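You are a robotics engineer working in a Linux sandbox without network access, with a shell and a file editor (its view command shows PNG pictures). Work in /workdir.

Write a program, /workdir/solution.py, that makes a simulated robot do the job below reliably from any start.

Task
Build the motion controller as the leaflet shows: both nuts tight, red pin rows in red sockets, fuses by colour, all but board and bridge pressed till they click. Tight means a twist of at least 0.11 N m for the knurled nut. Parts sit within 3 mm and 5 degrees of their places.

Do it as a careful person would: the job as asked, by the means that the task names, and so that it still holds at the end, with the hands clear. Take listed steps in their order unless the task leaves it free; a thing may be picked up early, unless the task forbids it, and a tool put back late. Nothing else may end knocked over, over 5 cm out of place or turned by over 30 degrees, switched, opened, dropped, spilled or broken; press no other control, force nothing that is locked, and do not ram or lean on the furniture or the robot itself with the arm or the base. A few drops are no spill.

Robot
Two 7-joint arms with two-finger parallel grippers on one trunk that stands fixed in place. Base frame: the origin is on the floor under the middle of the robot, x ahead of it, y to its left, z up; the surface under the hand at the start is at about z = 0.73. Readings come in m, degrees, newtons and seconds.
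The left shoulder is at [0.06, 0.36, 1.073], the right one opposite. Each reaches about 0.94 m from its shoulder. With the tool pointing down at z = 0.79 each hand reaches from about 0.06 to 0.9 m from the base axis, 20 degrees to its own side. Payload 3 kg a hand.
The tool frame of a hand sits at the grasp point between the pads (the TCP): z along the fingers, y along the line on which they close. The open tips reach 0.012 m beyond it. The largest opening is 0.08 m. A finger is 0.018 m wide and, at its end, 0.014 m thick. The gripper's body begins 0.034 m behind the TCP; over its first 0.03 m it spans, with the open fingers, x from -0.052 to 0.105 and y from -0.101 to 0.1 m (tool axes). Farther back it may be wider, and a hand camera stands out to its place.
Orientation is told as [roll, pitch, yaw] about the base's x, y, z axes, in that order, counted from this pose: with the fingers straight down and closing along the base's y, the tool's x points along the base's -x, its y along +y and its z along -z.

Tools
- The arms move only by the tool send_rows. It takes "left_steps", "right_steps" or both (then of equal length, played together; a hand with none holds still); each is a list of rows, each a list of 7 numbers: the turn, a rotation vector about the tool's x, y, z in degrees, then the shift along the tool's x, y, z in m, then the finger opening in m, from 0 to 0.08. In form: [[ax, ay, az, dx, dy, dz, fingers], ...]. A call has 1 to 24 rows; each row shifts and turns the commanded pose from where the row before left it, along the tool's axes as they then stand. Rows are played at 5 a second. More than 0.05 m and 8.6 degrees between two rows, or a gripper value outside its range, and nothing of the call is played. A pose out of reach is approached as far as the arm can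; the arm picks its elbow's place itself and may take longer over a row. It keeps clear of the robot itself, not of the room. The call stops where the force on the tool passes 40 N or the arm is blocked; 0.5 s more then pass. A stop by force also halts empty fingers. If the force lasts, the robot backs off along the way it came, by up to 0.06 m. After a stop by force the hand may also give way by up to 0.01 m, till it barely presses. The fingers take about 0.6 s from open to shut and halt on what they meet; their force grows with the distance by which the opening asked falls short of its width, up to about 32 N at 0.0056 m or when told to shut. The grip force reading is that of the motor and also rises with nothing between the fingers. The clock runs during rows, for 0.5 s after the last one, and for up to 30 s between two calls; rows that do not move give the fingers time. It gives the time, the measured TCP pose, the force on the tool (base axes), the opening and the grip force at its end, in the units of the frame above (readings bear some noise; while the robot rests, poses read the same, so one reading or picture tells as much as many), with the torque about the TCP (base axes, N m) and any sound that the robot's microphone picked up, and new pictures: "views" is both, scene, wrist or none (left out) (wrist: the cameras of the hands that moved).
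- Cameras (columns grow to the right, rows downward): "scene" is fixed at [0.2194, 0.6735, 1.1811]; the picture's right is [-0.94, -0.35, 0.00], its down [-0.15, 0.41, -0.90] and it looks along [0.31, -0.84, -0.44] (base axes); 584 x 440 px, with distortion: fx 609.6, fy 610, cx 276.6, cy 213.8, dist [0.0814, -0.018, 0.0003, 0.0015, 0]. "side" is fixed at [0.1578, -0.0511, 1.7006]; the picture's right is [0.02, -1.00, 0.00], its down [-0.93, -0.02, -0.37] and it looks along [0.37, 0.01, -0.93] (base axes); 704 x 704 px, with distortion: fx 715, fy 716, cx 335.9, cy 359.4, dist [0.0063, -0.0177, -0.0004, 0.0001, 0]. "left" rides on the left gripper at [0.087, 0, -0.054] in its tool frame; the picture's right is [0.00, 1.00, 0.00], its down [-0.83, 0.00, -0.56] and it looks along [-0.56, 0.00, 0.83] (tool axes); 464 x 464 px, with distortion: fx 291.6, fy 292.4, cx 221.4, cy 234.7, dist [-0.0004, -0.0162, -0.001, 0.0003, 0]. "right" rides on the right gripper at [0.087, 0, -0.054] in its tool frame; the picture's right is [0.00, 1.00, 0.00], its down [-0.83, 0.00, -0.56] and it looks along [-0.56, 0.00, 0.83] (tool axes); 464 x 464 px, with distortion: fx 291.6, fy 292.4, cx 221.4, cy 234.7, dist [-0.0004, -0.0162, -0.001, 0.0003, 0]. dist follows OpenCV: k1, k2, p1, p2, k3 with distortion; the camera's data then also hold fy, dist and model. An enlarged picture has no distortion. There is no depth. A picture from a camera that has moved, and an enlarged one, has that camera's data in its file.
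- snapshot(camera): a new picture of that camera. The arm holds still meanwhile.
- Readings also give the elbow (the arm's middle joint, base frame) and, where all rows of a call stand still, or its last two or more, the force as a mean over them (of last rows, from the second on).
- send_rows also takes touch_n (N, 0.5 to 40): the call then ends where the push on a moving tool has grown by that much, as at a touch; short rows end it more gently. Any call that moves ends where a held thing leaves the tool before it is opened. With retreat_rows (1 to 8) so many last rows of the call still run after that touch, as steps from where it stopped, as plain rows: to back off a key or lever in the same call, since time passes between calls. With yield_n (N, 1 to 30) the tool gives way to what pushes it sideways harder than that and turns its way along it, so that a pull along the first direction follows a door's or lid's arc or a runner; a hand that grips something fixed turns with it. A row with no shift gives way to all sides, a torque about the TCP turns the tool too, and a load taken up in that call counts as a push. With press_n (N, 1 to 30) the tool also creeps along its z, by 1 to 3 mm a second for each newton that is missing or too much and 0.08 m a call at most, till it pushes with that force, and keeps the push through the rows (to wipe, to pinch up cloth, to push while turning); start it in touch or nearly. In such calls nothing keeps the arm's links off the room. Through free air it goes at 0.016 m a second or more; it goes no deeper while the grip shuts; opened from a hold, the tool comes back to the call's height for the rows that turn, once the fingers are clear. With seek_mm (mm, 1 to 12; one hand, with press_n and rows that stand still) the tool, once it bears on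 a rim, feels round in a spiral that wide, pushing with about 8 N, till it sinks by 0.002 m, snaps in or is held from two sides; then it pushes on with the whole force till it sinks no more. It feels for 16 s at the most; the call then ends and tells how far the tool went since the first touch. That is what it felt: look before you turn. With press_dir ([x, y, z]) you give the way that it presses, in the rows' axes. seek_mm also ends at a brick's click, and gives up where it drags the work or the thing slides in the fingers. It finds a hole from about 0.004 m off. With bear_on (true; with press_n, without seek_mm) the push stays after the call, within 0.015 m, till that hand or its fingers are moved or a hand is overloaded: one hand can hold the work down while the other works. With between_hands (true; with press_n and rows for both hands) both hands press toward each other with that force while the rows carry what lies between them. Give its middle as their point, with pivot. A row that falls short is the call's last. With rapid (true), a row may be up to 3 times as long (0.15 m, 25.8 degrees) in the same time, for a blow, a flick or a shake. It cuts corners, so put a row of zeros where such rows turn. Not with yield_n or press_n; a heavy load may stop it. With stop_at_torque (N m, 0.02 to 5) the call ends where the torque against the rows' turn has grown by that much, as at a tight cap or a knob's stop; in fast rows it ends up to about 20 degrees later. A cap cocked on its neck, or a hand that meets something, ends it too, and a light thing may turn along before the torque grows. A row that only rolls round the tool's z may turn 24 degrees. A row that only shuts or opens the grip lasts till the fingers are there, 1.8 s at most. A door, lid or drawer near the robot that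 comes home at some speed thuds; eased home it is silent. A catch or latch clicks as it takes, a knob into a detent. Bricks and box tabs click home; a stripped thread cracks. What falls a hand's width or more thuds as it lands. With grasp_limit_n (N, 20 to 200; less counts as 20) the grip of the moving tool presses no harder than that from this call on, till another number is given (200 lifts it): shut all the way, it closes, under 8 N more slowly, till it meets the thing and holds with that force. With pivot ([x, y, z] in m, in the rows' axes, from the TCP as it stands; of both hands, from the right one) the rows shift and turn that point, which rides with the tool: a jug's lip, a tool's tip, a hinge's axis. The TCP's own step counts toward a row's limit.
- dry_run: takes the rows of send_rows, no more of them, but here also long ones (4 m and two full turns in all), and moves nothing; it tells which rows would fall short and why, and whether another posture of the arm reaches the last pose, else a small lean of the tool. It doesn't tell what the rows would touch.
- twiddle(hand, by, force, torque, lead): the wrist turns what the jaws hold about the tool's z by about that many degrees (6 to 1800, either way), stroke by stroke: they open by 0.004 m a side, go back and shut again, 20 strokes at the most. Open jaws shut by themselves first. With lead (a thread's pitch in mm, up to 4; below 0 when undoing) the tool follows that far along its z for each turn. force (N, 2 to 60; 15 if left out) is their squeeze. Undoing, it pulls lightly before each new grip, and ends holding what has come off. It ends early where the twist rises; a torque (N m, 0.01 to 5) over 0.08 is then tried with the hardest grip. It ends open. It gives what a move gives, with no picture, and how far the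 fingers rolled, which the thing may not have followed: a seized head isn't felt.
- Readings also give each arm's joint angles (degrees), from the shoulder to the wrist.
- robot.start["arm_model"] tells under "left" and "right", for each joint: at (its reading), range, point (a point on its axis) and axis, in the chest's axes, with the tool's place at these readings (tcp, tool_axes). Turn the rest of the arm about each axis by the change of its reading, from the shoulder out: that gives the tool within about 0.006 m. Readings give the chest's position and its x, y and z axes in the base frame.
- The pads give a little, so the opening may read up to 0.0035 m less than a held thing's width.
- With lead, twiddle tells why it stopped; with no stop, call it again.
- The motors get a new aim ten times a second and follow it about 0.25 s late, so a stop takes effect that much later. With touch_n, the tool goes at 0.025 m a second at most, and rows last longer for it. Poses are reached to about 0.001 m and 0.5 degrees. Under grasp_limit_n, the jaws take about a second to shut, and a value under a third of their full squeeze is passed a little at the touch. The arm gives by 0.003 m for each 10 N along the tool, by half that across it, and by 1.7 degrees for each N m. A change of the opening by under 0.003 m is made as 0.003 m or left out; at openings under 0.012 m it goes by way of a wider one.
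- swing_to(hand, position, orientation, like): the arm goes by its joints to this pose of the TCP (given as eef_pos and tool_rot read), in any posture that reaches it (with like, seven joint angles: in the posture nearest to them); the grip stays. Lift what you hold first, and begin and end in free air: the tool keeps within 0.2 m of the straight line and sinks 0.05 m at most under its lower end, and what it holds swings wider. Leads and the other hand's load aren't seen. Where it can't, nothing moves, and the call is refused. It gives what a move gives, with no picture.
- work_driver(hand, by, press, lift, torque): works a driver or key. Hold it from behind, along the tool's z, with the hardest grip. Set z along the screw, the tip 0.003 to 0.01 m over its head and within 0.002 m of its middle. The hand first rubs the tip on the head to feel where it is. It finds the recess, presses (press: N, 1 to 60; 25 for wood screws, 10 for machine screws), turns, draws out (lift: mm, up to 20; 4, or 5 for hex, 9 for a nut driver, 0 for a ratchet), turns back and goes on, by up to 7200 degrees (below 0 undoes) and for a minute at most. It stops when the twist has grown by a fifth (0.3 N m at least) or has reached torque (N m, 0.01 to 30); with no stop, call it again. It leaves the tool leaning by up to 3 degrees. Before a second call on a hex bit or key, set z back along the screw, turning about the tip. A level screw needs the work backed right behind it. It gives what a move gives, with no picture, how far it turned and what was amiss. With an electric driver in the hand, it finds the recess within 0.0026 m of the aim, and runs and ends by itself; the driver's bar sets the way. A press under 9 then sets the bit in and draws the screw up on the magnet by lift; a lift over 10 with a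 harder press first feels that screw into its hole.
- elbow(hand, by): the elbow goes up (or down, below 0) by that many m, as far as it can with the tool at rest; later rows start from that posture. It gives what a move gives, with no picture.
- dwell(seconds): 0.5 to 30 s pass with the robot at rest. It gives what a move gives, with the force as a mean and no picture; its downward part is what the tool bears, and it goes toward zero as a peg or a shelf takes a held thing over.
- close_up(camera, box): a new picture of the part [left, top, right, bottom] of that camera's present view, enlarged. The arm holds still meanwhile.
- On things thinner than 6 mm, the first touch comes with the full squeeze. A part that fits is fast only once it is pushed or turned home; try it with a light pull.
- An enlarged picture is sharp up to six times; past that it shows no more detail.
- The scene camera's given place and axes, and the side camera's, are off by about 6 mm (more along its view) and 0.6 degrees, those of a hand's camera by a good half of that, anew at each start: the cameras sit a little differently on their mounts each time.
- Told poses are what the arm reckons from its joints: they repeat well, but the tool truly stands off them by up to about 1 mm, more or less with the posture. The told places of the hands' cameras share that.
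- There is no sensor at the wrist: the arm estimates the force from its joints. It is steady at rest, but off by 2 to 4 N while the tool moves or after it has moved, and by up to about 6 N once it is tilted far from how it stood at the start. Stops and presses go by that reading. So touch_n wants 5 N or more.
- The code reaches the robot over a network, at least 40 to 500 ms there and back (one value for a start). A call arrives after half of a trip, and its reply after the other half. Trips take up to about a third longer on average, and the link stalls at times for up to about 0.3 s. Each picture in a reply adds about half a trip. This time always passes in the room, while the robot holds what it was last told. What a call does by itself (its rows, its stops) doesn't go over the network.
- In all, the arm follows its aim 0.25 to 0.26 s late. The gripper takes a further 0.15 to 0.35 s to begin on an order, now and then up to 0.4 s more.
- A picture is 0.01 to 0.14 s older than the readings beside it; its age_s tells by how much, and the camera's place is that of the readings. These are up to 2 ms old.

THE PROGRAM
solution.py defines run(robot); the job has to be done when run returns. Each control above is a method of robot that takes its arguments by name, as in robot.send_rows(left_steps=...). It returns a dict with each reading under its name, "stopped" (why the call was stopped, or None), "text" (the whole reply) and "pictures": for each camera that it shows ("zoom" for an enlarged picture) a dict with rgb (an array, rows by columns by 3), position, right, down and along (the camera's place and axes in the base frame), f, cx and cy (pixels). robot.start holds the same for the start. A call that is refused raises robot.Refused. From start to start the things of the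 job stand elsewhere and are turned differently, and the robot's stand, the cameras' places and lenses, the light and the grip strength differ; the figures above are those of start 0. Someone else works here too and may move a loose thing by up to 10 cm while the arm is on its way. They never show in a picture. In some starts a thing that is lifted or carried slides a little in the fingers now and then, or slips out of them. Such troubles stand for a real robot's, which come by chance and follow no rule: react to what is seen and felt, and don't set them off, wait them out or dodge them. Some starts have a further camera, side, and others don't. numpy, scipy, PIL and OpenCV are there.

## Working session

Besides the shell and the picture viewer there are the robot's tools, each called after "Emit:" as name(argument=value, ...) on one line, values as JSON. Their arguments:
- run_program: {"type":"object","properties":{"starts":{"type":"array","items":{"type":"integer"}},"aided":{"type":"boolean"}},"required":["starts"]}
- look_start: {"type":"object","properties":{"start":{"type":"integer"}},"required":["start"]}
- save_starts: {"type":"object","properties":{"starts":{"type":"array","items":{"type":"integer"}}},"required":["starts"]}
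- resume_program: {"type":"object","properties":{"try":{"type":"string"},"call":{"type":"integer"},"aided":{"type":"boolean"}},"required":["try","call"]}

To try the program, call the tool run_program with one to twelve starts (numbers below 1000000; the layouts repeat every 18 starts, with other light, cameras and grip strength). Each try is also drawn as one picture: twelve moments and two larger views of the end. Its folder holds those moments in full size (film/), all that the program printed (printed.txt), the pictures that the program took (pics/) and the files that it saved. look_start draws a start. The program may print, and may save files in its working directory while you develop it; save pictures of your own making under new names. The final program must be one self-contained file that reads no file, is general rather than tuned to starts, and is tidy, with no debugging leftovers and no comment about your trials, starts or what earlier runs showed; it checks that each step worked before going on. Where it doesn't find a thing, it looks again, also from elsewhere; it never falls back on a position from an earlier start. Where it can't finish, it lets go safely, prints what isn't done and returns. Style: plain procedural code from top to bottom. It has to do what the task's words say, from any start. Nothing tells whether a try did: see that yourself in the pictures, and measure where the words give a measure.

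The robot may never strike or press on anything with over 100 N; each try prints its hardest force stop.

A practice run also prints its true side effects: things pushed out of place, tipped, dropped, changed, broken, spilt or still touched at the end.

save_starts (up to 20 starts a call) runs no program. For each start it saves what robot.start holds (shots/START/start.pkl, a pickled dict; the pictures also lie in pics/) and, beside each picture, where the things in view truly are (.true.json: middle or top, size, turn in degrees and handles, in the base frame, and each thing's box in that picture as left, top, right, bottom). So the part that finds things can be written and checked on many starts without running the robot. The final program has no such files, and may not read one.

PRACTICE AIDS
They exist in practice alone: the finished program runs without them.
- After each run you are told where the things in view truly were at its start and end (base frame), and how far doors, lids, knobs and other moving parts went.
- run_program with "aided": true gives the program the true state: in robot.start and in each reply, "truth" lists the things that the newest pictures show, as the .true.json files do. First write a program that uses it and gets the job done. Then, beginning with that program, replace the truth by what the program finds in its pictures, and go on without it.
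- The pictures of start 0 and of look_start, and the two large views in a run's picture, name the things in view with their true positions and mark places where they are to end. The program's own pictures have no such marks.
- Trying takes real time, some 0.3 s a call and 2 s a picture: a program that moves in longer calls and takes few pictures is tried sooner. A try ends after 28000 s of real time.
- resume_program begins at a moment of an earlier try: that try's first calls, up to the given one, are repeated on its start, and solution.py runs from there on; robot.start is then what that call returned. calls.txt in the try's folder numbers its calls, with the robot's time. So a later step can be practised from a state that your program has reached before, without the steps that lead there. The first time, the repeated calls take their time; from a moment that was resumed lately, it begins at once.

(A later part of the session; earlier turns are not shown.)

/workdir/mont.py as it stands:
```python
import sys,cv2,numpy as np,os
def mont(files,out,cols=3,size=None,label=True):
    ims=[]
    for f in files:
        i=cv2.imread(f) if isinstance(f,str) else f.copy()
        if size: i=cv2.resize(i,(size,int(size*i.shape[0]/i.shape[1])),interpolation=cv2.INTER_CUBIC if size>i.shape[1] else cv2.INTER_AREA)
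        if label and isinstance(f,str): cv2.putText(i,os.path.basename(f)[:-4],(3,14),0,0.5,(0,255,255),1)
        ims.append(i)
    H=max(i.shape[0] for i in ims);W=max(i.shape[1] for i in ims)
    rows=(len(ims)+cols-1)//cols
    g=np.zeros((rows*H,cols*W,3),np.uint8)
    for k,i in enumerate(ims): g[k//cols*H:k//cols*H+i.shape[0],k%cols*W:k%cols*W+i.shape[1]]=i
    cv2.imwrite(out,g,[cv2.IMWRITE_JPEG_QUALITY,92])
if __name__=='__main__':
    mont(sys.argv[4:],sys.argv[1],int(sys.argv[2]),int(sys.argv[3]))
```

Emit:
run_program(starts=[0])

```text
start 0: the program ran to its end; ended at 98 s after 83 calls; force stops 0; side effects: none; picture: runs/004_start0/film.png
truly, at the start (base frame, m): power supply middle [0.503, -0.131, 0.755], turned -90.0 degrees; control board middle [0.603, 0.095, 0.742], turned -70.0 degrees; fan bridge middle [0.383, -0.11, 0.736], turned 91.0 degrees; stepper driver middle [0.442, 0.121, 0.737], turned -56.0 degrees; stepper driver middle [0.569, 0.26, 0.737], turned -10.0 degrees; stepper driver middle [0.469, 0.238, 0.737], turned -176.0 degrees; stepper driver middle [0.38, 0.204, 0.737], turned -178.0 degrees; stepper driver middle [0.423, 0.058, 0.737], turned 23.0 degrees; stepper driver middle [0.385, 0.156, 0.737], turned 66.0 degrees; radio module middle [0.392, -0.346, 0.738], turned 6.0 degrees; ten amp fuse middle [0.579, -0.39, 0.733], turned -101.0 degrees; fifteen amp fuse middle [0.621, -0.211, 0.733], turned 50.0 degrees; twenty amp fuse middle [0.665, -0.327, 0.745], turned -89.0 degrees; terminal block middle [0.488, -0.268, 0.736], turned 58.0 degrees; terminal block middle [0.671, -0.121, 0.736], turned 108.0 degrees; terminal block middle [0.61, -0.091, 0.736], turned -112.0 degrees
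truly, at the end (base frame, m): power supply middle [0.503, -0.131, 0.755], turned -90.0 degrees; control board middle [0.603, 0.095, 0.742], turned -70.0 degrees; fan bridge middle [0.383, -0.11, 0.736], turned 91.0 degrees; stepper driver middle [0.442, 0.121, 0.737], turned -56.0 degrees; stepper driver middle [0.569, 0.26, 0.737], turned -10.0 degrees; stepper driver middle [0.469, 0.238, 0.737], turned -176.0 degrees; stepper driver middle [0.38, 0.204, 0.737], turned -178.0 degrees; stepper driver middle [0.423, 0.058, 0.737], turned 23.0 degrees; stepper driver middle [0.385, 0.156, 0.737], turned 66.0 degrees; radio module middle [0.392, -0.346, 0.738], turned 6.0 degrees; ten amp fuse middle [0.579, -0.39, 0.733], turned -101.0 degrees; fifteen amp fuse middle [0.621, -0.211, 0.733], turned 50.0 degrees; twenty amp fuse middle [0.665, -0.327, 0.745], turned -89.0 degrees; terminal block middle [0.488, -0.268, 0.736], turned 58.0 degrees; terminal block middle [0.671, -0.121, 0.736], turned 108.0 degrees; terminal block middle [0.61, -0.091, 0.736], turned -112.0 degrees
-0.03] [0.6, 26.6, -3.5, 144.7, 11.3, 8.9, -13.5]
time_s: 81.0
left_eef_pos: [0.5005, 0.3991, 0.7452]
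left_tool_rot: [-0.2, -0.1, 0.2]
left_force: [-1.0, 0.2, 2.8]
left_wrist_torque: [-0.06, 0.12, -0.03]
left_finger_gap: 0.0202
left_grasp_force: 0.0
left_joint angles: [0.6, 26.6, -3.5, 144.7, 11.3, 8.9, -13.5]
left_elbow: [0.2749, 0.363, 1.3191]
ri
move left [0.5  0.4  0.83] err [-0.7  0.2 -0.4] [ 0.3 -0.  -0.2] None 82.4
move left [0.5 0.4 0.8] err [1.  0.  0.3] [-0.29 -0.    0.02] None 83.6
move left [0.5  0.4  0.73] err [-0.5  0.3 17. ] [0.1  0.2  0.03] stopped in row 2 (left hand): the force on the tool changed by as much as was asked; the commanded pose now lies on the row's line, as far along as the tool got 86.8
PITCH -15 [0.4995, 0.4003, 0.747] [0.1, -14.8, 0.0] [0.0, 1.3, 2.1] [-0.1, 0.15, -0.06] [-14.3, 29.5, 12.0, 151.0, 18.4, -15.5, -23.0]
move left [0.5  0.4  0.83] err [-0.2 -0.5 -0.1] [0.1  0.   0.03] None 88.0
move left [0.5 0.4 0.8] err [ 0.4 -0.2  0.9] [ 0.  -0.1  0.1] None 89.0
move left [0.5  0.4  0.73] err [ 1.1  0.5 17.8] [-0.09 -0.1   0.16] stopped in row 2 (left hand): the force on the tool changed by as much as was asked; the commanded pose now lies on the row's line, as far along as the tool got 91.8
PITCH -25 [0.5011, 0.4005, 0.7478] [-0.1, -25.1, 0.2] [1.3, 0.3, 1.9] [-0.01, 0.27, -0.06] [-22.0, 35.0, 16.7, 153.5, 9.5, -32.7, -19.3]
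move left [0.5  0.4  0.83] err [-0.5  0.4 -0.5] [-0.09  0.   -0.44] None 93.0
move left [0.5  0.4  0.83] err [ 0.3 -0.1  1.1] [0.08 2.9  0.16] None 94.0
move left [0.5  0.4  0.73] err [ 1.4  0.7 98.3] [0.16 2.9  0.21] None 94.8
PITCH -35 [0.5014, 0.4007, 0.8283] [0.2, -32.1, 0.1] [0.3, -0.1, 1.4] [-0.02, 0.11, -0.02] [-22.2, 20.4, 15.4, 161.5, 1.2, -33.1, -10.2]
time_s: 94.8
left_eef_pos: [0.5014, 0.4007, 0.8283]
left_tool_rot: [0.2, -32.1, 0.1]
left_force: [0.3, -0.1, 1.4]
left_wrist_torque: [-0.02, 0.11, -0.02]
left_finger_gap: 0.0202
left_grasp_force: 0.1
left_joint angles: [-22.2, 20.4, 15.4, 161.5, 1.2, -33.1, -10.2]
left_elbow: [0.2389, 0.4091, 1.341]
move left [0.5  0.4  0.86] err [ 0.3 -1.   0.1] [-0.25  0.2  -0.37] None 95.8
move left [0.5  0.4  0.83] err [ 1.1 -0.2 29. ] [-0.3  10.2  -0.36] None 96.6
move left [0.5  0.4  0.73] err [  1.1  -0.4 128. ] [-0.29 10.2  -0.46] None 97.4
PITCH -45 [0.5011, 0.3996, 0.858] [-0.4, -34.8, -0.2] [1.1, 0.8, 1.6] [-0.07, 0.2, -0.13] [-31.0, 15.5, 23.6, 163.9, -0.1, -32.4, -10.2]
move left [0.5  0.4  0.86] err [ 1.9  0.1 -1.2] [-0.29 10.2  -0.46] None 98.2
```

```bash
cd /workdir; R=$(ls -d runs/* | tail -1); cut -c1-260 $R/printed.txt; python3 mont.py v/a.jpg 3 0 $R/pics/*_zoom.png $(ls $R/pics/*scene.png | tail -3)
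```

```text
move right [ 0.45 -0.2   1.  ] err [-0.3 -0.5 -0.4] [ 0.   0.  -0.2] None 1.8
move left [0.45 0.3  1.  ] err [-0.3  0.5 -0.2] [-0.4 -0.1 -0.1] None 3.8
move left [0.45 0.08 1.06] err [ 1.1 -0.9 -0.7] [0.5  0.15 0.04] None 7.3
move right [ 0.45 -0.2   1.  ] err [-0.1  0.7  0. ] [ 0.   0.2 -0.1] None 8.1
move right [ 0.45 -0.2   1.  ] err [ 0.3 -0.2  0.4] [-0.14 -0.    0.3 ] None 10.6
move right [ 0.45 -0.2   1.  ] err [-0.6  0.3 -0.2] [-0.1 -0.1  0.1] None 13.0
move right [ 0.45 -0.3   1.  ] err [-0.5  0.1 -0.7] [ 0.3 -0.4 -0.2] None 16.7
move left [0.45 0.15 1.  ] err [ 0.2 -0.1  0. ] [ 0.  -0.1  0.3] None 20.1
move left [0.45 0.2  0.9 ] err [-0.6  0.   0.3] [-0.2  0.  -0.4] None 21.3
move left [0.45 0.2  0.9 ] err [ 1.  -0.7 -0.5] [-0.1 -0.   0.1] None 22.1
move left [0.45 0.2  0.9 ] err [-0.5  0.2  0.3] [-0.1 -0.   0.1] None 22.9
move left [0.45 0.2  0.9 ] err [0.8 0.3 0.5] [0.4 0.2 0.1] None 23.7
move left [0.45 0.2  0.9 ] err [-0.5 -0.1 -0.7] [-0.1 -0.   0.1] None 24.5
move left [0.45 0.2  0.9 ] err [-0.3  0.   0.3] [-0.  -0.3 -0.2] None 25.3
[0.4497, 0.2, 0.9003] [0.0, -0.3, -0.2]
[0.4497, 0.2, 0.9003] [0.0, -0.3, -0.2]
[0.4497, 0.2, 0.9003] [0.0, -0.3, -0.2]
[0.4493, 0.201, 0.9001] [0.0, -0.3, -0.2]
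[0.4493, 0.2009, 0.9001] [0.0, -0.3, -0.2]
[0.4493, 0.2009, 0.9001] [0.0, -0.3, -0.2]
[0.4503, 0.2013, 0.9003] [0.0, -0.3, -0.2]
[0.4503, 0.2013, 0.9003] [0.0, -0.3, -0.2]
[0.4503, 0.2013, 0.9003] [0.0, -0.3, -0.2]
[0.4503, 0.2013, 0.9003] [0.0, -0.3, -0.2]
[0.4503, 0.2013, 0.9003] [0.0, -0.3, -0.2]
[0.4503, 0.2013, 0.9003] [0.0, -0.3, -0.2]
[0.4503, 0.2013, 0.9003] [0.0, -0.3, -0.2]
[0.4495, 0.2017, 0.9003] [0.0, -0.3, -0.2]
[0.4495, 0.2016, 0.9002] [0.0, -0.3, -0.2]
[0.4495, 0.2016, 0.9003] [0.0, -0.3, -0.2]
[0.4495, 0.2016, 0.9002] [0.0, -0.3, -0.2]
[0.4485, 0.2013, 0.9001] [0.0, -0.3, -0.3]
[0.4485, 0.2014, 0.9001] [0.0, -0.3, -0.2]
[0.4485, 0.2014, 0.9001] [0.0, -0.3, -0.2]
move left [0.5 0.4 0.8] err [-0.7  0.4  0.2] [-0.2 -0.2 -0.3] None 43.3
move left [0.5  0.4  0.73] err [-0.1 -0.2 15. ] [0.3 0.3 0.2] stopped in row 2 (left hand): the force on the tool changed by as much as was asked; the commanded pose now lies on the row's line, as far along as the tool got 46.5
PITCH 0 [0.4999, 0.3998, 0.745] [0.3, 0.3, 0.2] [-0.7, 0.8, 2.0] [-0.1, 0.02, 0.0] [4.0, 26.7, -6.1, 144.4, 14.8, 9.7, -15.8]
time_s: 46.5
left_eef_pos: [0.4999, 0.3998, 0.745]
left_tool_rot: [0.3, 0.3, 0.2]
left_force: [-0.7, 0.8, 2.0]
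left_wrist_torque: [-0.1, 0.02, 0.0]
left_finger_gap: 0.02
left_grasp_force: 0.0
left_joint angles: [4.0, 26.7, -6.1, 144.4, 14.8, 9.7, -15.8]
left_elbow: [0.2751, 0.3539, 1.3179]
right_eef
move left [0.5  0.4  0.83] err [-0.4 -0.1 -0.2] [-0.2 -0.   0.2] None 47.9
move left [0.5 0.4 0.8] err [ 0.6  0.3 -0.1] [ 0.09 -0.1  -0.23] None 49.1
move left [0.5  0.4  0.73] err [ 0.   0.5 17.1] [ 0.09 -0.2  -0.23] stopped in row 2 (left hand): the force on the tool changed by as much as was asked; the commanded pose now lies on the row's line, as far along as the tool got 52.2
PITCH 20 [0.5, 0.4005, 0.7471] [0.1, 19.8, -0.2] [-1.6, 0.2, 0.8] [-0.11, -0.23, 0.02] [7.9, 29.9, -11.5, 131.7, 7.2, 39.0, -9.6]
move left [0.5  0.4  0.83] err [ 0.   0.1 -0.1] [-0.09  0.1  -0.17] None 53.4
move left [0.5 0.4 0.8] err [-0.3  0.3  0. ] [-0.   0.2  0.3] None 54.4
move left [0.5  0.4  0.73] err [-0.2 -0.4 17.8] [-0.   0.1  0.3] stopped in row 2 (left hand): the force on the tool changed by as much as was asked; the commanded pose now lies on the row's line, as far along as the tool got 57.5
PITCH 30 [0.4998, 0.3996, 0.7478] [0.0, 30.1, 0.3] [-0.9, -0.3, 1.8] [-0.01, 0.09, 0.02] [7.5, 34.0, -11.4, 123.5, 5.8, 53.3, -8.1]
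move left [0.5  0.4  0.83] err [ 0.  -0.5 -0.1] [-0.  -0.3 -0.1] None 58.7
move left [0.5 0.4 0.8] err [ 0.3  0.3 -0.2] [ 0.08 -0.1  -0.16] None 59.7
move left [0.5  0.4  0.73] err [-0.9 -0.3 17.9] [ 0.08 -0.   -0.16] stopped in row 2 (left hand): the force on the tool changed by as much as was asked; the commanded pose now lies on the row's line, as far along as the tool got 62.8
PITCH 40 [0.4991, 0.3997, 0.7479] [0.1, 40.0, -0.1] [-2.2, -0.1, 0.8] [-0.22, -0.07, -0.13] [6.8, 39.0, -10.9, 115.0, 4.4, 66.6, -7.5]
move left [0.5  0.4  0.83] err [0.8 0.6 0.4] [-0.08  0.2   0.36] None 64.0
move left [0.5 0.4 0.8] err [-0.5 -0.1 -0.4] [ 0.06  0.2  -0.08] None 65.0
move left [0.5  0.4  0.73] err [ 0.1 -0.4 17.5] [ 0.06  0.2  -0.08] stopped in row 2 (left hand): the force on the tool changed by as much as was asked; the commanded pose now lies on the row's line, as far along as the tool got 68.0
PITCH 50 [0.5001, 0.3996, 0.7475] [0.1, 50.2, 0.0] [-2.1, -0.5, 0.3] [-0.01, -0.12, -0.03] [5.8, 45.4, -10.1, 105.3, 3.5, 80.1, -7.0]
time_s: 68.0
left_eef_pos: [0.5001, 0.3996, 0.7475]
left_tool_rot: [0.1, 50.2, 0.0]
left_force: [-2.1, -0.5, 0.3]
left_wrist_torque: [-0.01, -0.12, -0.03]
left_finger_gap: 0.0202
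left_grasp_force: 0.0
left_joint angles: [5.8, 45.4, -10.1, 105.3, 3.5, 80.1, -7.0]
left_elbow: [0.3421, 0.346, 1.237]
ri
move left [0.5  0.4  0.83] err [ 0.   0.2 -0.1] [-0.19 -0.4  -0.07] None 69.4
move left [0.5  0.4  0.83] err [ 0.6 -0.2  0.8] [ 0.2   0.   -0.05] None 70.4
move left [0.5  0.4  0.73] err [ 0.   0.1 25.1] [ 0.2  -0.1  -0.05] stopped in row 3 (left hand): the force on the tool changed by as much as was asked; the commanded pose now lies on the row's line, as far along as the tool got 74.4
PITCH 60 [0.5, 0.4001, 0.7551] [0.4, 59.9, 0.3] [-3.8, -0.4, 2.4] [-0.13, -0.24, -0.11] [4.8, 51.0, -9.5, 96.2, 2.6, 93.1, -6.7]
move left [0.5  0.4  0.86] err [-0.4  0.5  0.2] [-0.3  -0.1  -0.08] None 75.6
move left [0.5 0.4 0.8] err [-0.5  0.4 -0.2] [0.1 0.4 0.2] None 77.8
move left [0.5  0.4  0.73] err [ 0.5 -0.9 15.2] [-0.2 -0.1  0.2] stopped in row 2 (left hand): the force on the tool changed by as much as was asked; the commanded pose now lies on the row's line, as far along as the tool got 81.0
PITCH 0 [0.5005, 0.3991, 0.7452] [-0.2, -0.1, 0.2] [-1.0, 0.2, 2.8] [-0.06, 0.12, -0.03] [0.6, 26.6, -3.5, 144.7, 11.3, 8.9, -13.5]
time_s: 81.0
left_eef_pos: [0.5005, 0.3991, 0.7452]
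left_tool_rot: [-0.2, -0.1, 0.2]
left_force: [-1.0, 0.2, 2.8]
left_wrist_torque: [-0.06, 0.12, -0.03]
left_finger_gap: 0.0202
left_grasp_force: 0.0
left_joint angles: [0.6, 26.6, -3.5, 144.7, 11.3, 8.9, -13.5]
left_elbow: [0.2749, 0.363, 1.3191]
ri
move left [0.5  0.4  0.83] err [-0.7  0.2 -0.4] [ 0.3 -0.  -0.2] None 82.4
move left [0.5 0.4 0.8] err [1.  0.  0.3] [-0.29 -0.    0.02] None 83.6
move left [0.5  0.4  0.73] err [-0.5  0.3 17. ] [0.1  0.2  0.03] stopped in row 2 (left hand): the force on the tool changed by as much as was asked; the commanded pose now lies on the row's line, as far along as the tool got 86.8
PITCH -15 [0.4995, 0.4003, 0.747] [0.1, -14.8, 0.0] [0.0, 1.3, 2.1] [-0.1, 0.15, -0.06] [-14.3, 29.5, 12.0, 151.0, 18.4, -15.5, -23.0]
move left [0.5  0.4  0.83] err [-0.2 -0.5 -0.1] [0.1  0.   0.03] None 88.0
move left [0.5 0.4 0.8] err [ 0.4 -0.2  0.9] [ 0.  -0.1  0.1] None 89.0
move left [0.5  0.4  0.73] err [ 1.1  0.5 17.8] [-0.09 -0.1   0.16] stopped in row 2 (left hand): the force on the tool changed by as much as was asked; the commanded pose now lies on the row's line, as far along as the tool got 91.8
PITCH -25 [0.5011, 0.4005, 0.7478] [-0.1, -25.1, 0.2] [1.3, 0.3, 1.9] [-0.01, 0.27, -0.06] [-22.0, 35.0, 16.7, 153.5, 9.5, -32.7, -19.3]
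move left [0.5  0.4  0.83] err [-0.5  0.4 -0.5] [-0.09  0.   -0.44] None 93.0
move left [0.5  0.4  0.83] err [ 0.3 -0.1  1.1] [0.08 2.9  0.16] None 94.0
move left [0.5  0.4  0.73] err [ 1.4  0.7 98.3] [0.16 2.9  0.21] None 94.8
PITCH -35 [0.5014, 0.4007, 0.8283] [0.2, -32.1, 0.1] [0.3, -0.1, 1.4] [-0.02, 0.11, -0.02] [-22.2, 20.4, 15.4, 161.5, 1.2, -33.1, -10.2]
time_s: 94.8
left_eef_pos: [0.5014, 0.4007, 0.8283]
left_tool_rot: [0.2, -32.1, 0.1]
left_force: [0.3, -0.1, 1.4]
left_wrist_torque: [-0.02, 0.11, -0.02]
left_finger_gap: 0.0202
left_grasp_force: 0.1
left_joint angles: [-22.2, 20.4, 15.4, 161.5, 1.2, -33.1, -10.2]
left_elbow: [0.2389, 0.4091, 1.341]
move left [0.5  0.4  0.86] err [ 0.3 -1.   0.1] [-0.25  0.2  -0.37] None 95.8
move left [0.5  0.4  0.83] err [ 1.1 -0.2 29. ] [-0.3  10.2  -0.36] None 96.6
move left [0.5  0.4  0.73] err [  1.1  -0.4 128. ] [-0.29 10.2  -0.46] None 97.4
PITCH -45 [0.5011, 0.3996, 0.858] [-0.4, -34.8, -0.2] [1.1, 0.8, 1.6] [-0.07, 0.2, -0.13] [-31.0, 15.5, 23.6, 163.9, -0.1, -32.4, -10.2]
move left [0.5  0.4  0.86] err [ 1.9  0.1 -1.2] [-0.29 10.2  -0.46] None 98.2
```

View /workdir/v/a.jpg

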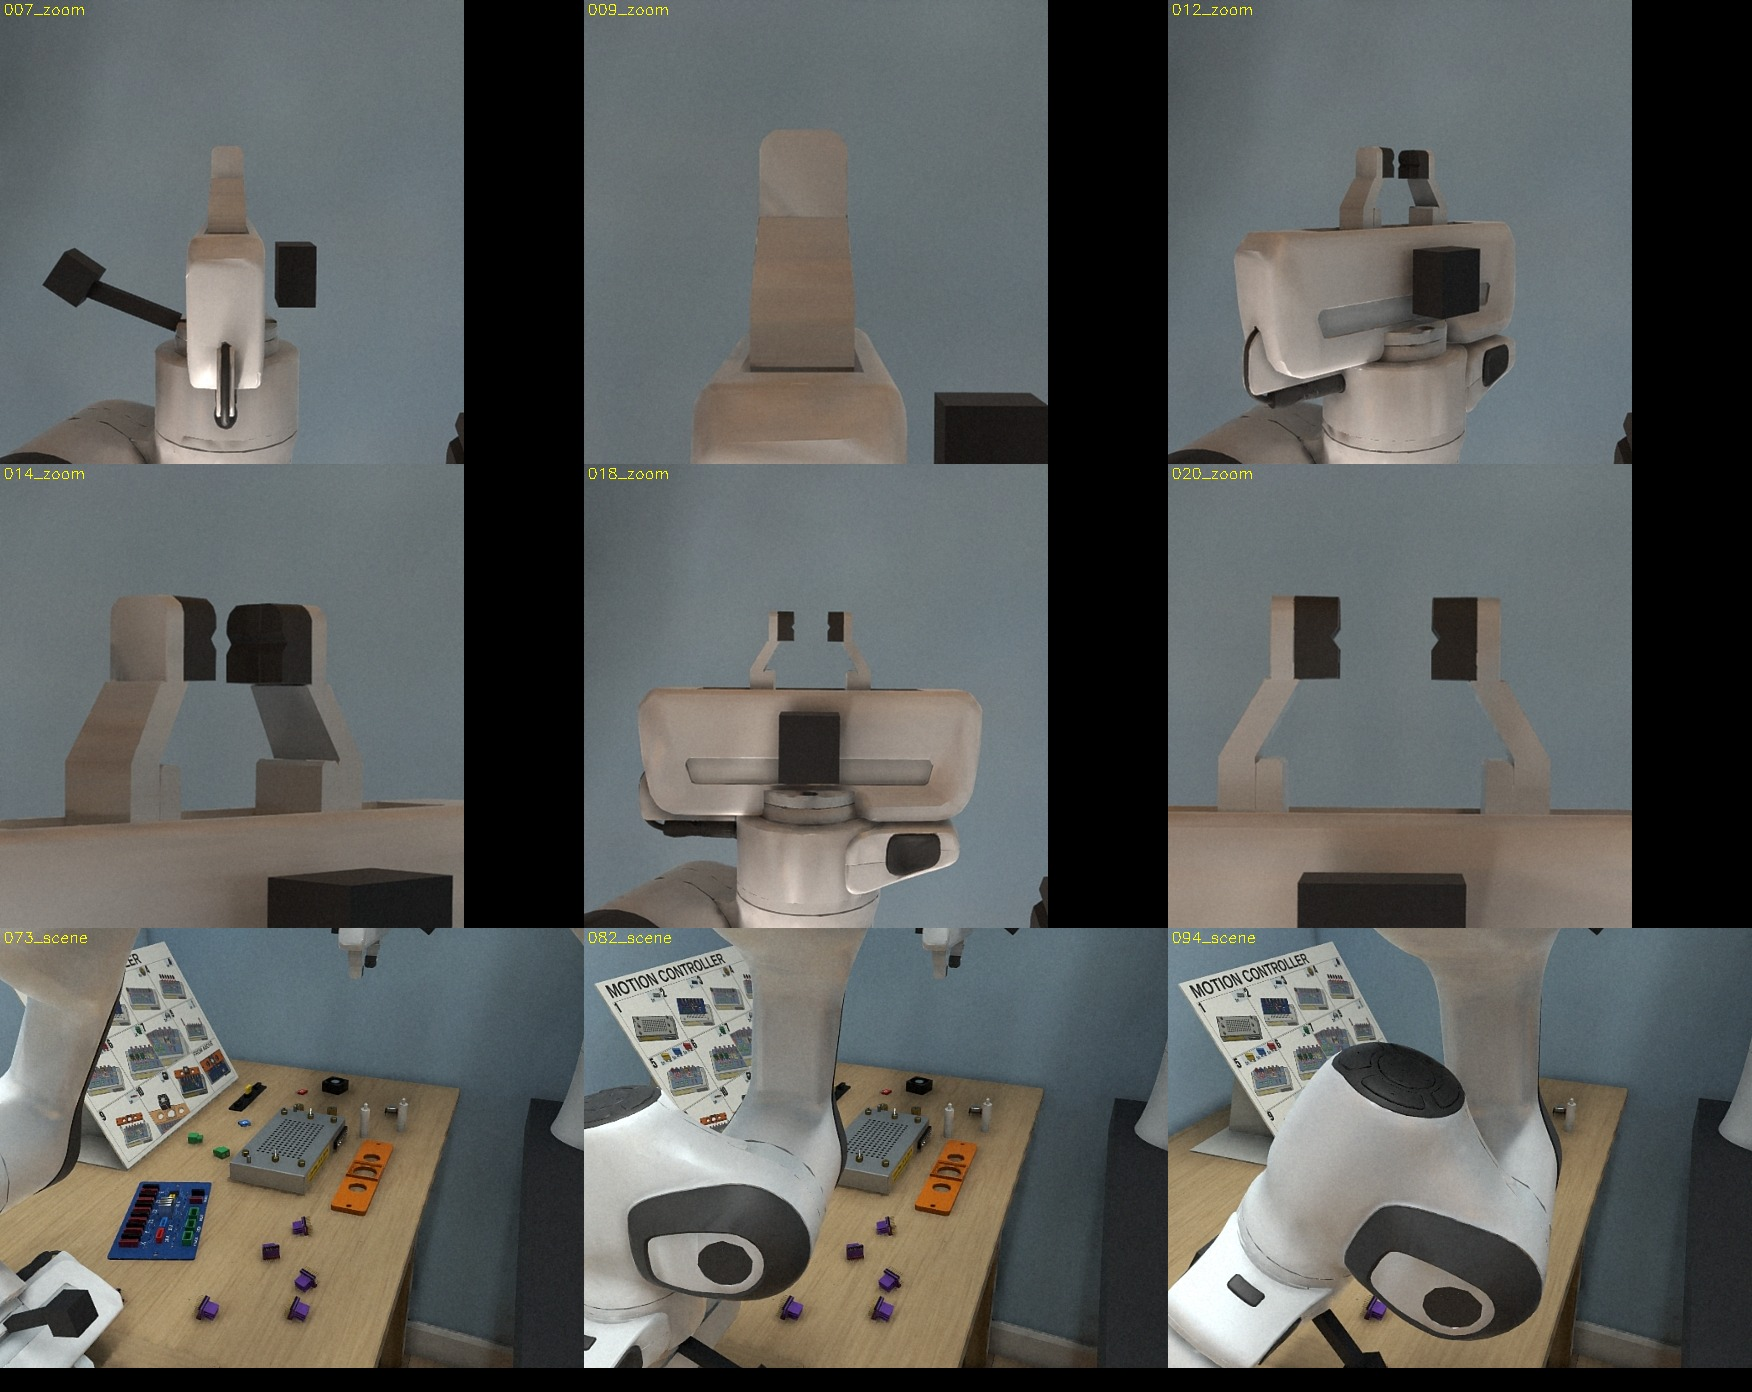

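```bash
cd /workdir; cat > lib0.py <<'EOF'
import numpy as np, cv2, pickle, time
from scipy.spatial.transform import Rotation as Rot
R0=np.diag([-1.,1,-1])
S={'log':[]}
def note(r):
    S['r']=r
    return r
def pose(h):
    r=S['r']
    return np.array(r[h+'_eef_pos']), Rot.from_euler('xyz',r[h+'_tool_rot'],degrees=True).as_matrix()@R0
def down(yaw,pitch=0):
    return Rot.from_euler('xyz',[0,pitch,yaw],degrees=True).as_matrix()@R0
def move(robot,h,p,R,g=0.08,**k):
    p=np.array(p,float)
    p0,Ra=S.get(h) or pose(h)
    rv=Rot.from_matrix(Ra.T@R).as_rotvec()
    n=int(max(1,np.ceil(np.linalg.norm(p-p0)/0.04),np.ceil(np.degrees(np.linalg.norm(rv))/8)))
    rows=[]
    for i in range(n):
        Ri=Ra@Rot.from_rotvec(rv*i/n).as_matrix()
        rows.append(list(np.degrees(rv/n))+list(Ri.T@(p-p0)/n)+[g])
    for i in range(0,n,24):
        r=note(robot.send_rows(**{h+'_steps':rows[i:i+24]},**k))
    p1,R1=pose(h)
    S[h]=(p,R)
    if r['stopped'] or np.linalg.norm(p1-p)>0.003:
        S[h]=None
        print('move',h,np.round(p,4),'err',np.round((p1-p)*1000,1),np.round(Rot.from_matrix(R1@R.T).as_rotvec(degrees=True),2),r['stopped'],r['time_s'])
    return r
def zoom(robot,h,P,half,tag):
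    p,R=pose(h)
    d=R.T@(np.array(P)-p)-[0.087,0,-0.054]
    x,y,z=d[1],d@[-0.8269,0,-0.5623],d@[-0.5623,0,0.8269]
    u,v=np.clip([291.6*x/z+221.4,292.4*y/z+234.7],half,464-half)
    r=robot.close_up(camera=h,box=[int(u-half),int(v-half),int(u+half),int(v+half)])
    z=dict(r['pictures']['zoom'],tag=tag,hand=h,tcp=p,R=R,gap=S['r'][h+'_finger_gap'],q=S['r'][h+'_joint angles'],P=P)
    S['log'].append(z)
def look(robot,h,P,yaw,dist,pitch=0,g=0.08):
    R=down(yaw,pitch)
    cam=np.array(P)-R@np.array([-0.5623,0,0.8269])*dist
    move(robot,h,cam-R@np.array([0.087,0,-0.054]),R,g=g)
EOF
cat lib0.py > solution.py; cat >> solution.py <<'EOF'
def run(robot):
    note(robot.start)
    t0=time.time()
    move(robot,'right',[0.45,-0.36,1.0],down(0))
    move(robot,'left',[0.45,0.3,1.0],down(0))
    PSU=[0.503,-0.131,0.76]
    for h,home in (('left',[0.45,0.3,1.0]),('right',[0.45,-0.36,1.0])):
        move(robot,h,home,down(0,25))
        for g in (0.08,0.05,0.02,0.0):
            move(robot,h,home,down(0,25),g=g); move(robot,h,home,down(0,25),g=g)
            p,R=pose(h)
            for sg in ((-1,1) if g>0.03 else (0,)):
                zoom(robot,h,p+R@[0,sg*(g/2+0.008),-0.003],60 if sg else 90,'finger')
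        for yaw,pitch,d in ((0,0,0.22),(0,34,0.24),(-60,20,0.22),(60,20,0.22),(90,0,0.22),(30,-10,0.25),(-90,5,0.22),(0,20,0.3)):
            if h=='left' and yaw>0: yaw=-yaw-20
            if h=='right' and yaw<0: yaw=-yaw+20
            look(robot,h,PSU,yaw,d,pitch)
            zoom(robot,h,PSU,170,'psu')
        if h=='right':
            for P,yaw in (([0.53,-0.215,0.77],0),([0.53,-0.215,0.77],80),([0.53,-0.045,0.77],80),([0.53,-0.045,0.77],0),([0.47,-0.215,0.76],0)):
                look(robot,h,P,yaw,0.18,-5); zoom(robot,h,P,60,'psu_detail')
        move(robot,h,home,down(0))
    print(time.time()-t0,len(S['log']))
    B=np.array([0.603,0.095,0.738]); bx=np.array([np.cos(np.radians(-70)),np.sin(np.radians(-70)),0])
    for yaw,pitch in ((20,34),(20,0),(-70,0),(110,0)):
        look(robot,'left',B,yaw,0.2,pitch); zoom(robot,'left',B,160,'board')
        for s in (-0.05,0.05):
            look(robot,'left',B+s*bx,yaw,0.17,pitch); zoom(robot,'left',B+s*bx,90,'board')
    move(robot,'left',[0.45,0.3,0.95],down(0))
    for P,yaws in (([0.469,0.238,0.737],(0,90,-86)),([0.569,0.26,0.737],(-10,80,-100))):
        for yaw in yaws:
            look(robot,'left',P,yaw,0.13,-8); zoom(robot,'left',P,42,'driver')
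        look(robot,'left',P,0,0.15,34); zoom(robot,'left',P,40,'driver')
    move(robot,'left',[0.45,0.3,1.0],down(0))
    for tag,P,half,d in (('bridge',[0.383,-0.11,0.736],170,0.22),('bridge',[0.383,-0.11,0.736],60,0.2),('block',[0.61,-0.091,0.736],40,.19),('block',[0.488,-0.268,0.736],40,.19),('nut',[0.49,-0.305,0.736],40,.19),('post',[0.42,-0.255,0.76],60,.19),('radio',[0.392,-0.346,0.738],40,.19),('fan',[0.52,-0.435,0.738],60,.19),('fuse',[0.579,-0.39,0.733],40,.16),('rack',[0.665,-0.327,0.74],110,.19)):
        for yaw,pitch in ((0,34),(0,-8),(85,0)):
            if P[1]<-0.3 and yaw: yaw=-70
            look(robot,'right',P,yaw,d,pitch)
            zoom(robot,'right',P,half,tag)
    move(robot,'right',[0.45,-0.36,1.0],down(0))
    print(time.time()-t0,len(S['log']))
    pickle.dump(S['log'],open('log.pkl','wb'))
    move(robot,'left',[0.5,0.1,0.9],down(0))
    E=[]
    for i in range(60):
        g=np.array([0.5,0.1,0.9+0.002*(i%2)])
        move(robot,'left',g,down(0,0)); E.append(np.r_[(pose('left')[0]-g)*1000,S['r']['left_tool_rot']])
    print(np.round(E[:14],1)); print(np.mean(E,0),np.std(E,0),np.abs(E).max(0))
    print(time.time()-t0)
    for i in range(6):
        move(robot,'left',[0.5,0.1,0.9],down(0,0)); a=pose('left')[0]
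        r=note(robot.send_rows(left_steps=[[0,0,0,0,0,0,0.08]]*2,press_n=8)); S['left']=None
        print(a,pose('left')[0],r['stopped'])
    print(r['text'][-400:])
EOF
```

```text
(no output)
```

Emit:
run_program(starts=[0])

```text
start 0: the program ran to its end; ended at 278 s after 252 calls; force stops 0; side effects: none; picture: runs/005_start0/film.png
truly, at the start (base frame, m): power supply middle [0.503, -0.131, 0.755], turned -90.0 degrees; control board middle [0.603, 0.095, 0.742], turned -70.0 degrees; fan bridge middle [0.383, -0.11, 0.736], turned 91.0 degrees; stepper driver middle [0.442, 0.121, 0.737], turned -56.0 degrees; stepper driver middle [0.569, 0.26, 0.737], turned -10.0 degrees; stepper driver middle [0.469, 0.238, 0.737], turned -176.0 degrees; stepper driver middle [0.38, 0.204, 0.737], turned -178.0 degrees; stepper driver middle [0.423, 0.058, 0.737], turned 23.0 degrees; stepper driver middle [0.385, 0.156, 0.737], turned 66.0 degrees; radio module middle [0.392, -0.346, 0.738], turned 6.0 degrees; ten amp fuse middle [0.579, -0.39, 0.733], turned -101.0 degrees; fifteen amp fuse middle [0.621, -0.211, 0.733], turned 50.0 degrees; twenty amp fuse middle [0.665, -0.327, 0.745], turned -89.0 degrees; terminal block middle [0.488, -0.268, 0.736], turned 58.0 degrees; terminal block middle [0.671, -0.121, 0.736], turned 108.0 degrees; terminal block middle [0.61, -0.091, 0.736], turned -112.0 degrees
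truly, at the end (base frame, m): power supply middle [0.503, -0.131, 0.755], turned -90.0 degrees; control board middle [0.603, 0.095, 0.742], turned -70.0 degrees; fan bridge middle [0.383, -0.11, 0.736], turned 91.0 degrees; stepper driver middle [0.442, 0.121, 0.737], turned -56.0 degrees; stepper driver middle [0.569, 0.26, 0.737], turned -10.0 degrees; stepper driver middle [0.469, 0.238, 0.737], turned -176.0 degrees; stepper driver middle [0.38, 0.204, 0.737], turned -178.0 degrees; stepper driver middle [0.423, 0.058, 0.737], turned 23.0 degrees; stepper driver middle [0.385, 0.156, 0.737], turned 66.0 degrees; radio module middle [0.392, -0.346, 0.738], turned 6.0 degrees; ten amp fuse middle [0.579, -0.39, 0.733], turned -101.0 degrees; fifteen amp fuse middle [0.621, -0.211, 0.733], turned 50.0 degrees; twenty amp fuse middle [0.665, -0.327, 0.745], turned -89.0 degrees; terminal block middle [0.488, -0.268, 0.736], turned 58.0 degrees; terminal block middle [0.671, -0.121, 0.736], turned 108.0 degrees; terminal block middle [0.61, -0.091, 0.736], turned -112.0 degrees
45.9297137260437 33
move left [0.5701 0.2662 0.7919] err [-1.1 -0.8  2.7] [-0.2   0.03  0.3 ] None 126.2
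move left [0.5679 0.2538 0.7919] err [0.8 7.2 1.1] [   0.26   -0.26 -107.41] None 129.1
move right [ 0.5612 -0.435   0.8346] err [-2.2 -1.7 -1.8] [ 0.25  0.5  -0.27] None 195.2
122.68306398391724 83
[[-0.2 -0.6 -0.6  0.2  0.1 -0.2]
 [ 0.  -0.5 -0.4  0.2  0.1 -0.3]
 [-0.2 -0.7 -0.7  0.2  0.2 -0.3]
 [-0.1 -0.4 -0.4  0.2  0.1 -0.2]
 [-0.2 -0.5 -0.5  0.2  0.2 -0.3]
 [-0.2 -0.1 -0.6  0.2  0.1 -0.2]
 [-0.2 -0.5 -0.8  0.2  0.2 -0.3]
 [-0.1 -0.5 -0.4  0.2  0.1 -0.2]
 [-0.1 -0.3 -0.7  0.2  0.2 -0.3]
 [ 0.  -0.3 -0.5  0.2  0.2 -0.3]
 [-0.1 -0.1 -0.5  0.2  0.2 -0.3]
 [-0.2 -0.1 -0.4  0.2  0.1 -0.2]
 [-0.1 -0.3 -0.6  0.2  0.2 -0.3]
 [ 0.  -0.1 -0.4  0.2  0.1 -0.2]]
[ 0.03666667 -0.25666667 -0.45666667  0.2         0.14666667 -0.25166667] [1.44875425e-01 1.75467629e-01 1.85622077e-01 1.94289029e-16
 4.98887652e-02 4.99722145e-02] [0.4 0.7 0.8 0.2 0.2 0.3]
145.0520555973053
[0.5    0.0997 0.8997] [0.5004 0.0996 0.8944] None
[0.4996 0.1006 0.8996] [0.4998 0.1002 0.8951] None
[0.4998 0.1005 0.8998] [0.5    0.1004 0.8962] None
[0.5003 0.0993 0.8993] [0.5002 0.0997 0.8967] None
[0.4993 0.0989 0.9002] [0.4994 0.1004 0.8963] None
[0.4999 0.0994 0.8995] [0.5005 0.0994 0.8952] None
]
right_mean force: [0.68, 0.11, -2.16]
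right_wrist_torque: [0.05, -0.06, -0.06]
right_finger_gap: 0.0796
right_grasp_force: 0.1
right_joint angles: [125.3, 36.5, -125.4, 151.2, 35.2, 57.2, -26.9]
right_elbow: [0.028, -0.1988, 1.355]
left joints allow a turn about the tool's z of: [230.0, -130.0]
chest position: [-0.0001, -0.0, 1.073]
chest axes: [[1.0, 0.0, 0.0], [0.0, 1.0, 0.0], [0.0, 0.0, 1.0]]
```

```bash
cd /workdir; cp runs/005_start0/log.pkl data0.pkl; python3 - <<'EOF'
import pickle,cv2
from mont import mont
L=pickle.load(open('data0.pkl','rb'))
def ims(tags):
    o=[]
    for i,z in enumerate(L):
        if z['tag'] in tags:
            a=z['rgb'][...,::-1].copy(); cv2.putText(a,str(i),(3,14),0,0.5,(0,255,255),1); o.append(a)
    return o
mont(ims(['finger'])[:6]+ims(['psu'])[:1]+ims(['psu_detail']),'v/a.jpg',4)
mont(ims(['board']),'v/b.jpg',4)
print([(i,z['tag']) for i,z in enumerate(L)])
EOF
```

```text
[(0, 'finger'), (1, 'finger'), (2, 'finger'), (3, 'finger'), (4, 'finger'), (5, 'finger'), (6, 'psu'), (7, 'psu'), (8, 'psu'), (9, 'psu'), (10, 'psu'), (11, 'psu'), (12, 'psu'), (13, 'psu'), (14, 'finger'), (15, 'finger'), (16, 'finger'), (17, 'finger'), (18, 'finger'), (19, 'finger'), (20, 'psu'), (21, 'psu'), (22, 'psu'), (23, 'psu'), (24, 'psu'), (25, 'psu'), (26, 'psu'), (27, 'psu'), (28, 'psu_detail'), (29, 'psu_detail'), (30, 'psu_detail'), (31, 'psu_detail'), (32, 'psu_detail'), (33, 'board'), (34, 'board'), (35, 'board'), (36, 'board'), (37, 'board'), (38, 'board'), (39, 'board'), (40, 'board'), (41, 'board'), (42, 'board'), (43, 'board'), (44, 'board'), (45, 'driver'), (46, 'driver'), (47, 'driver'), (48, 'driver'), (49, 'driver'), (50, 'driver'), (51, 'driver'), (52, 'driver'), (53, 'bridge'), (54, 'bridge'), (55, 'bridge'), (56, 'bridge'), (57, 'bridge'), (58, 'bridge'), (59, 'block'), (60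, 'block'), (61, 'block'), (62, 'block'), (63, 'block'), (64, 'block'), (65, 'nut'), (66, 'nut'), (67, 'nut'), (68, 'post'), (69, 'post'), (70, 'post'), (71, 'radio'), (72, 'radio'), (73, 'radio'), (74, 'fan'), (75, 'fan'), (76, 'fan'), (77, 'fuse'), (78, 'fuse'), (79, 'fuse'), (80, 'rack'), (81, 'rack'), (82, 'rack')]
```

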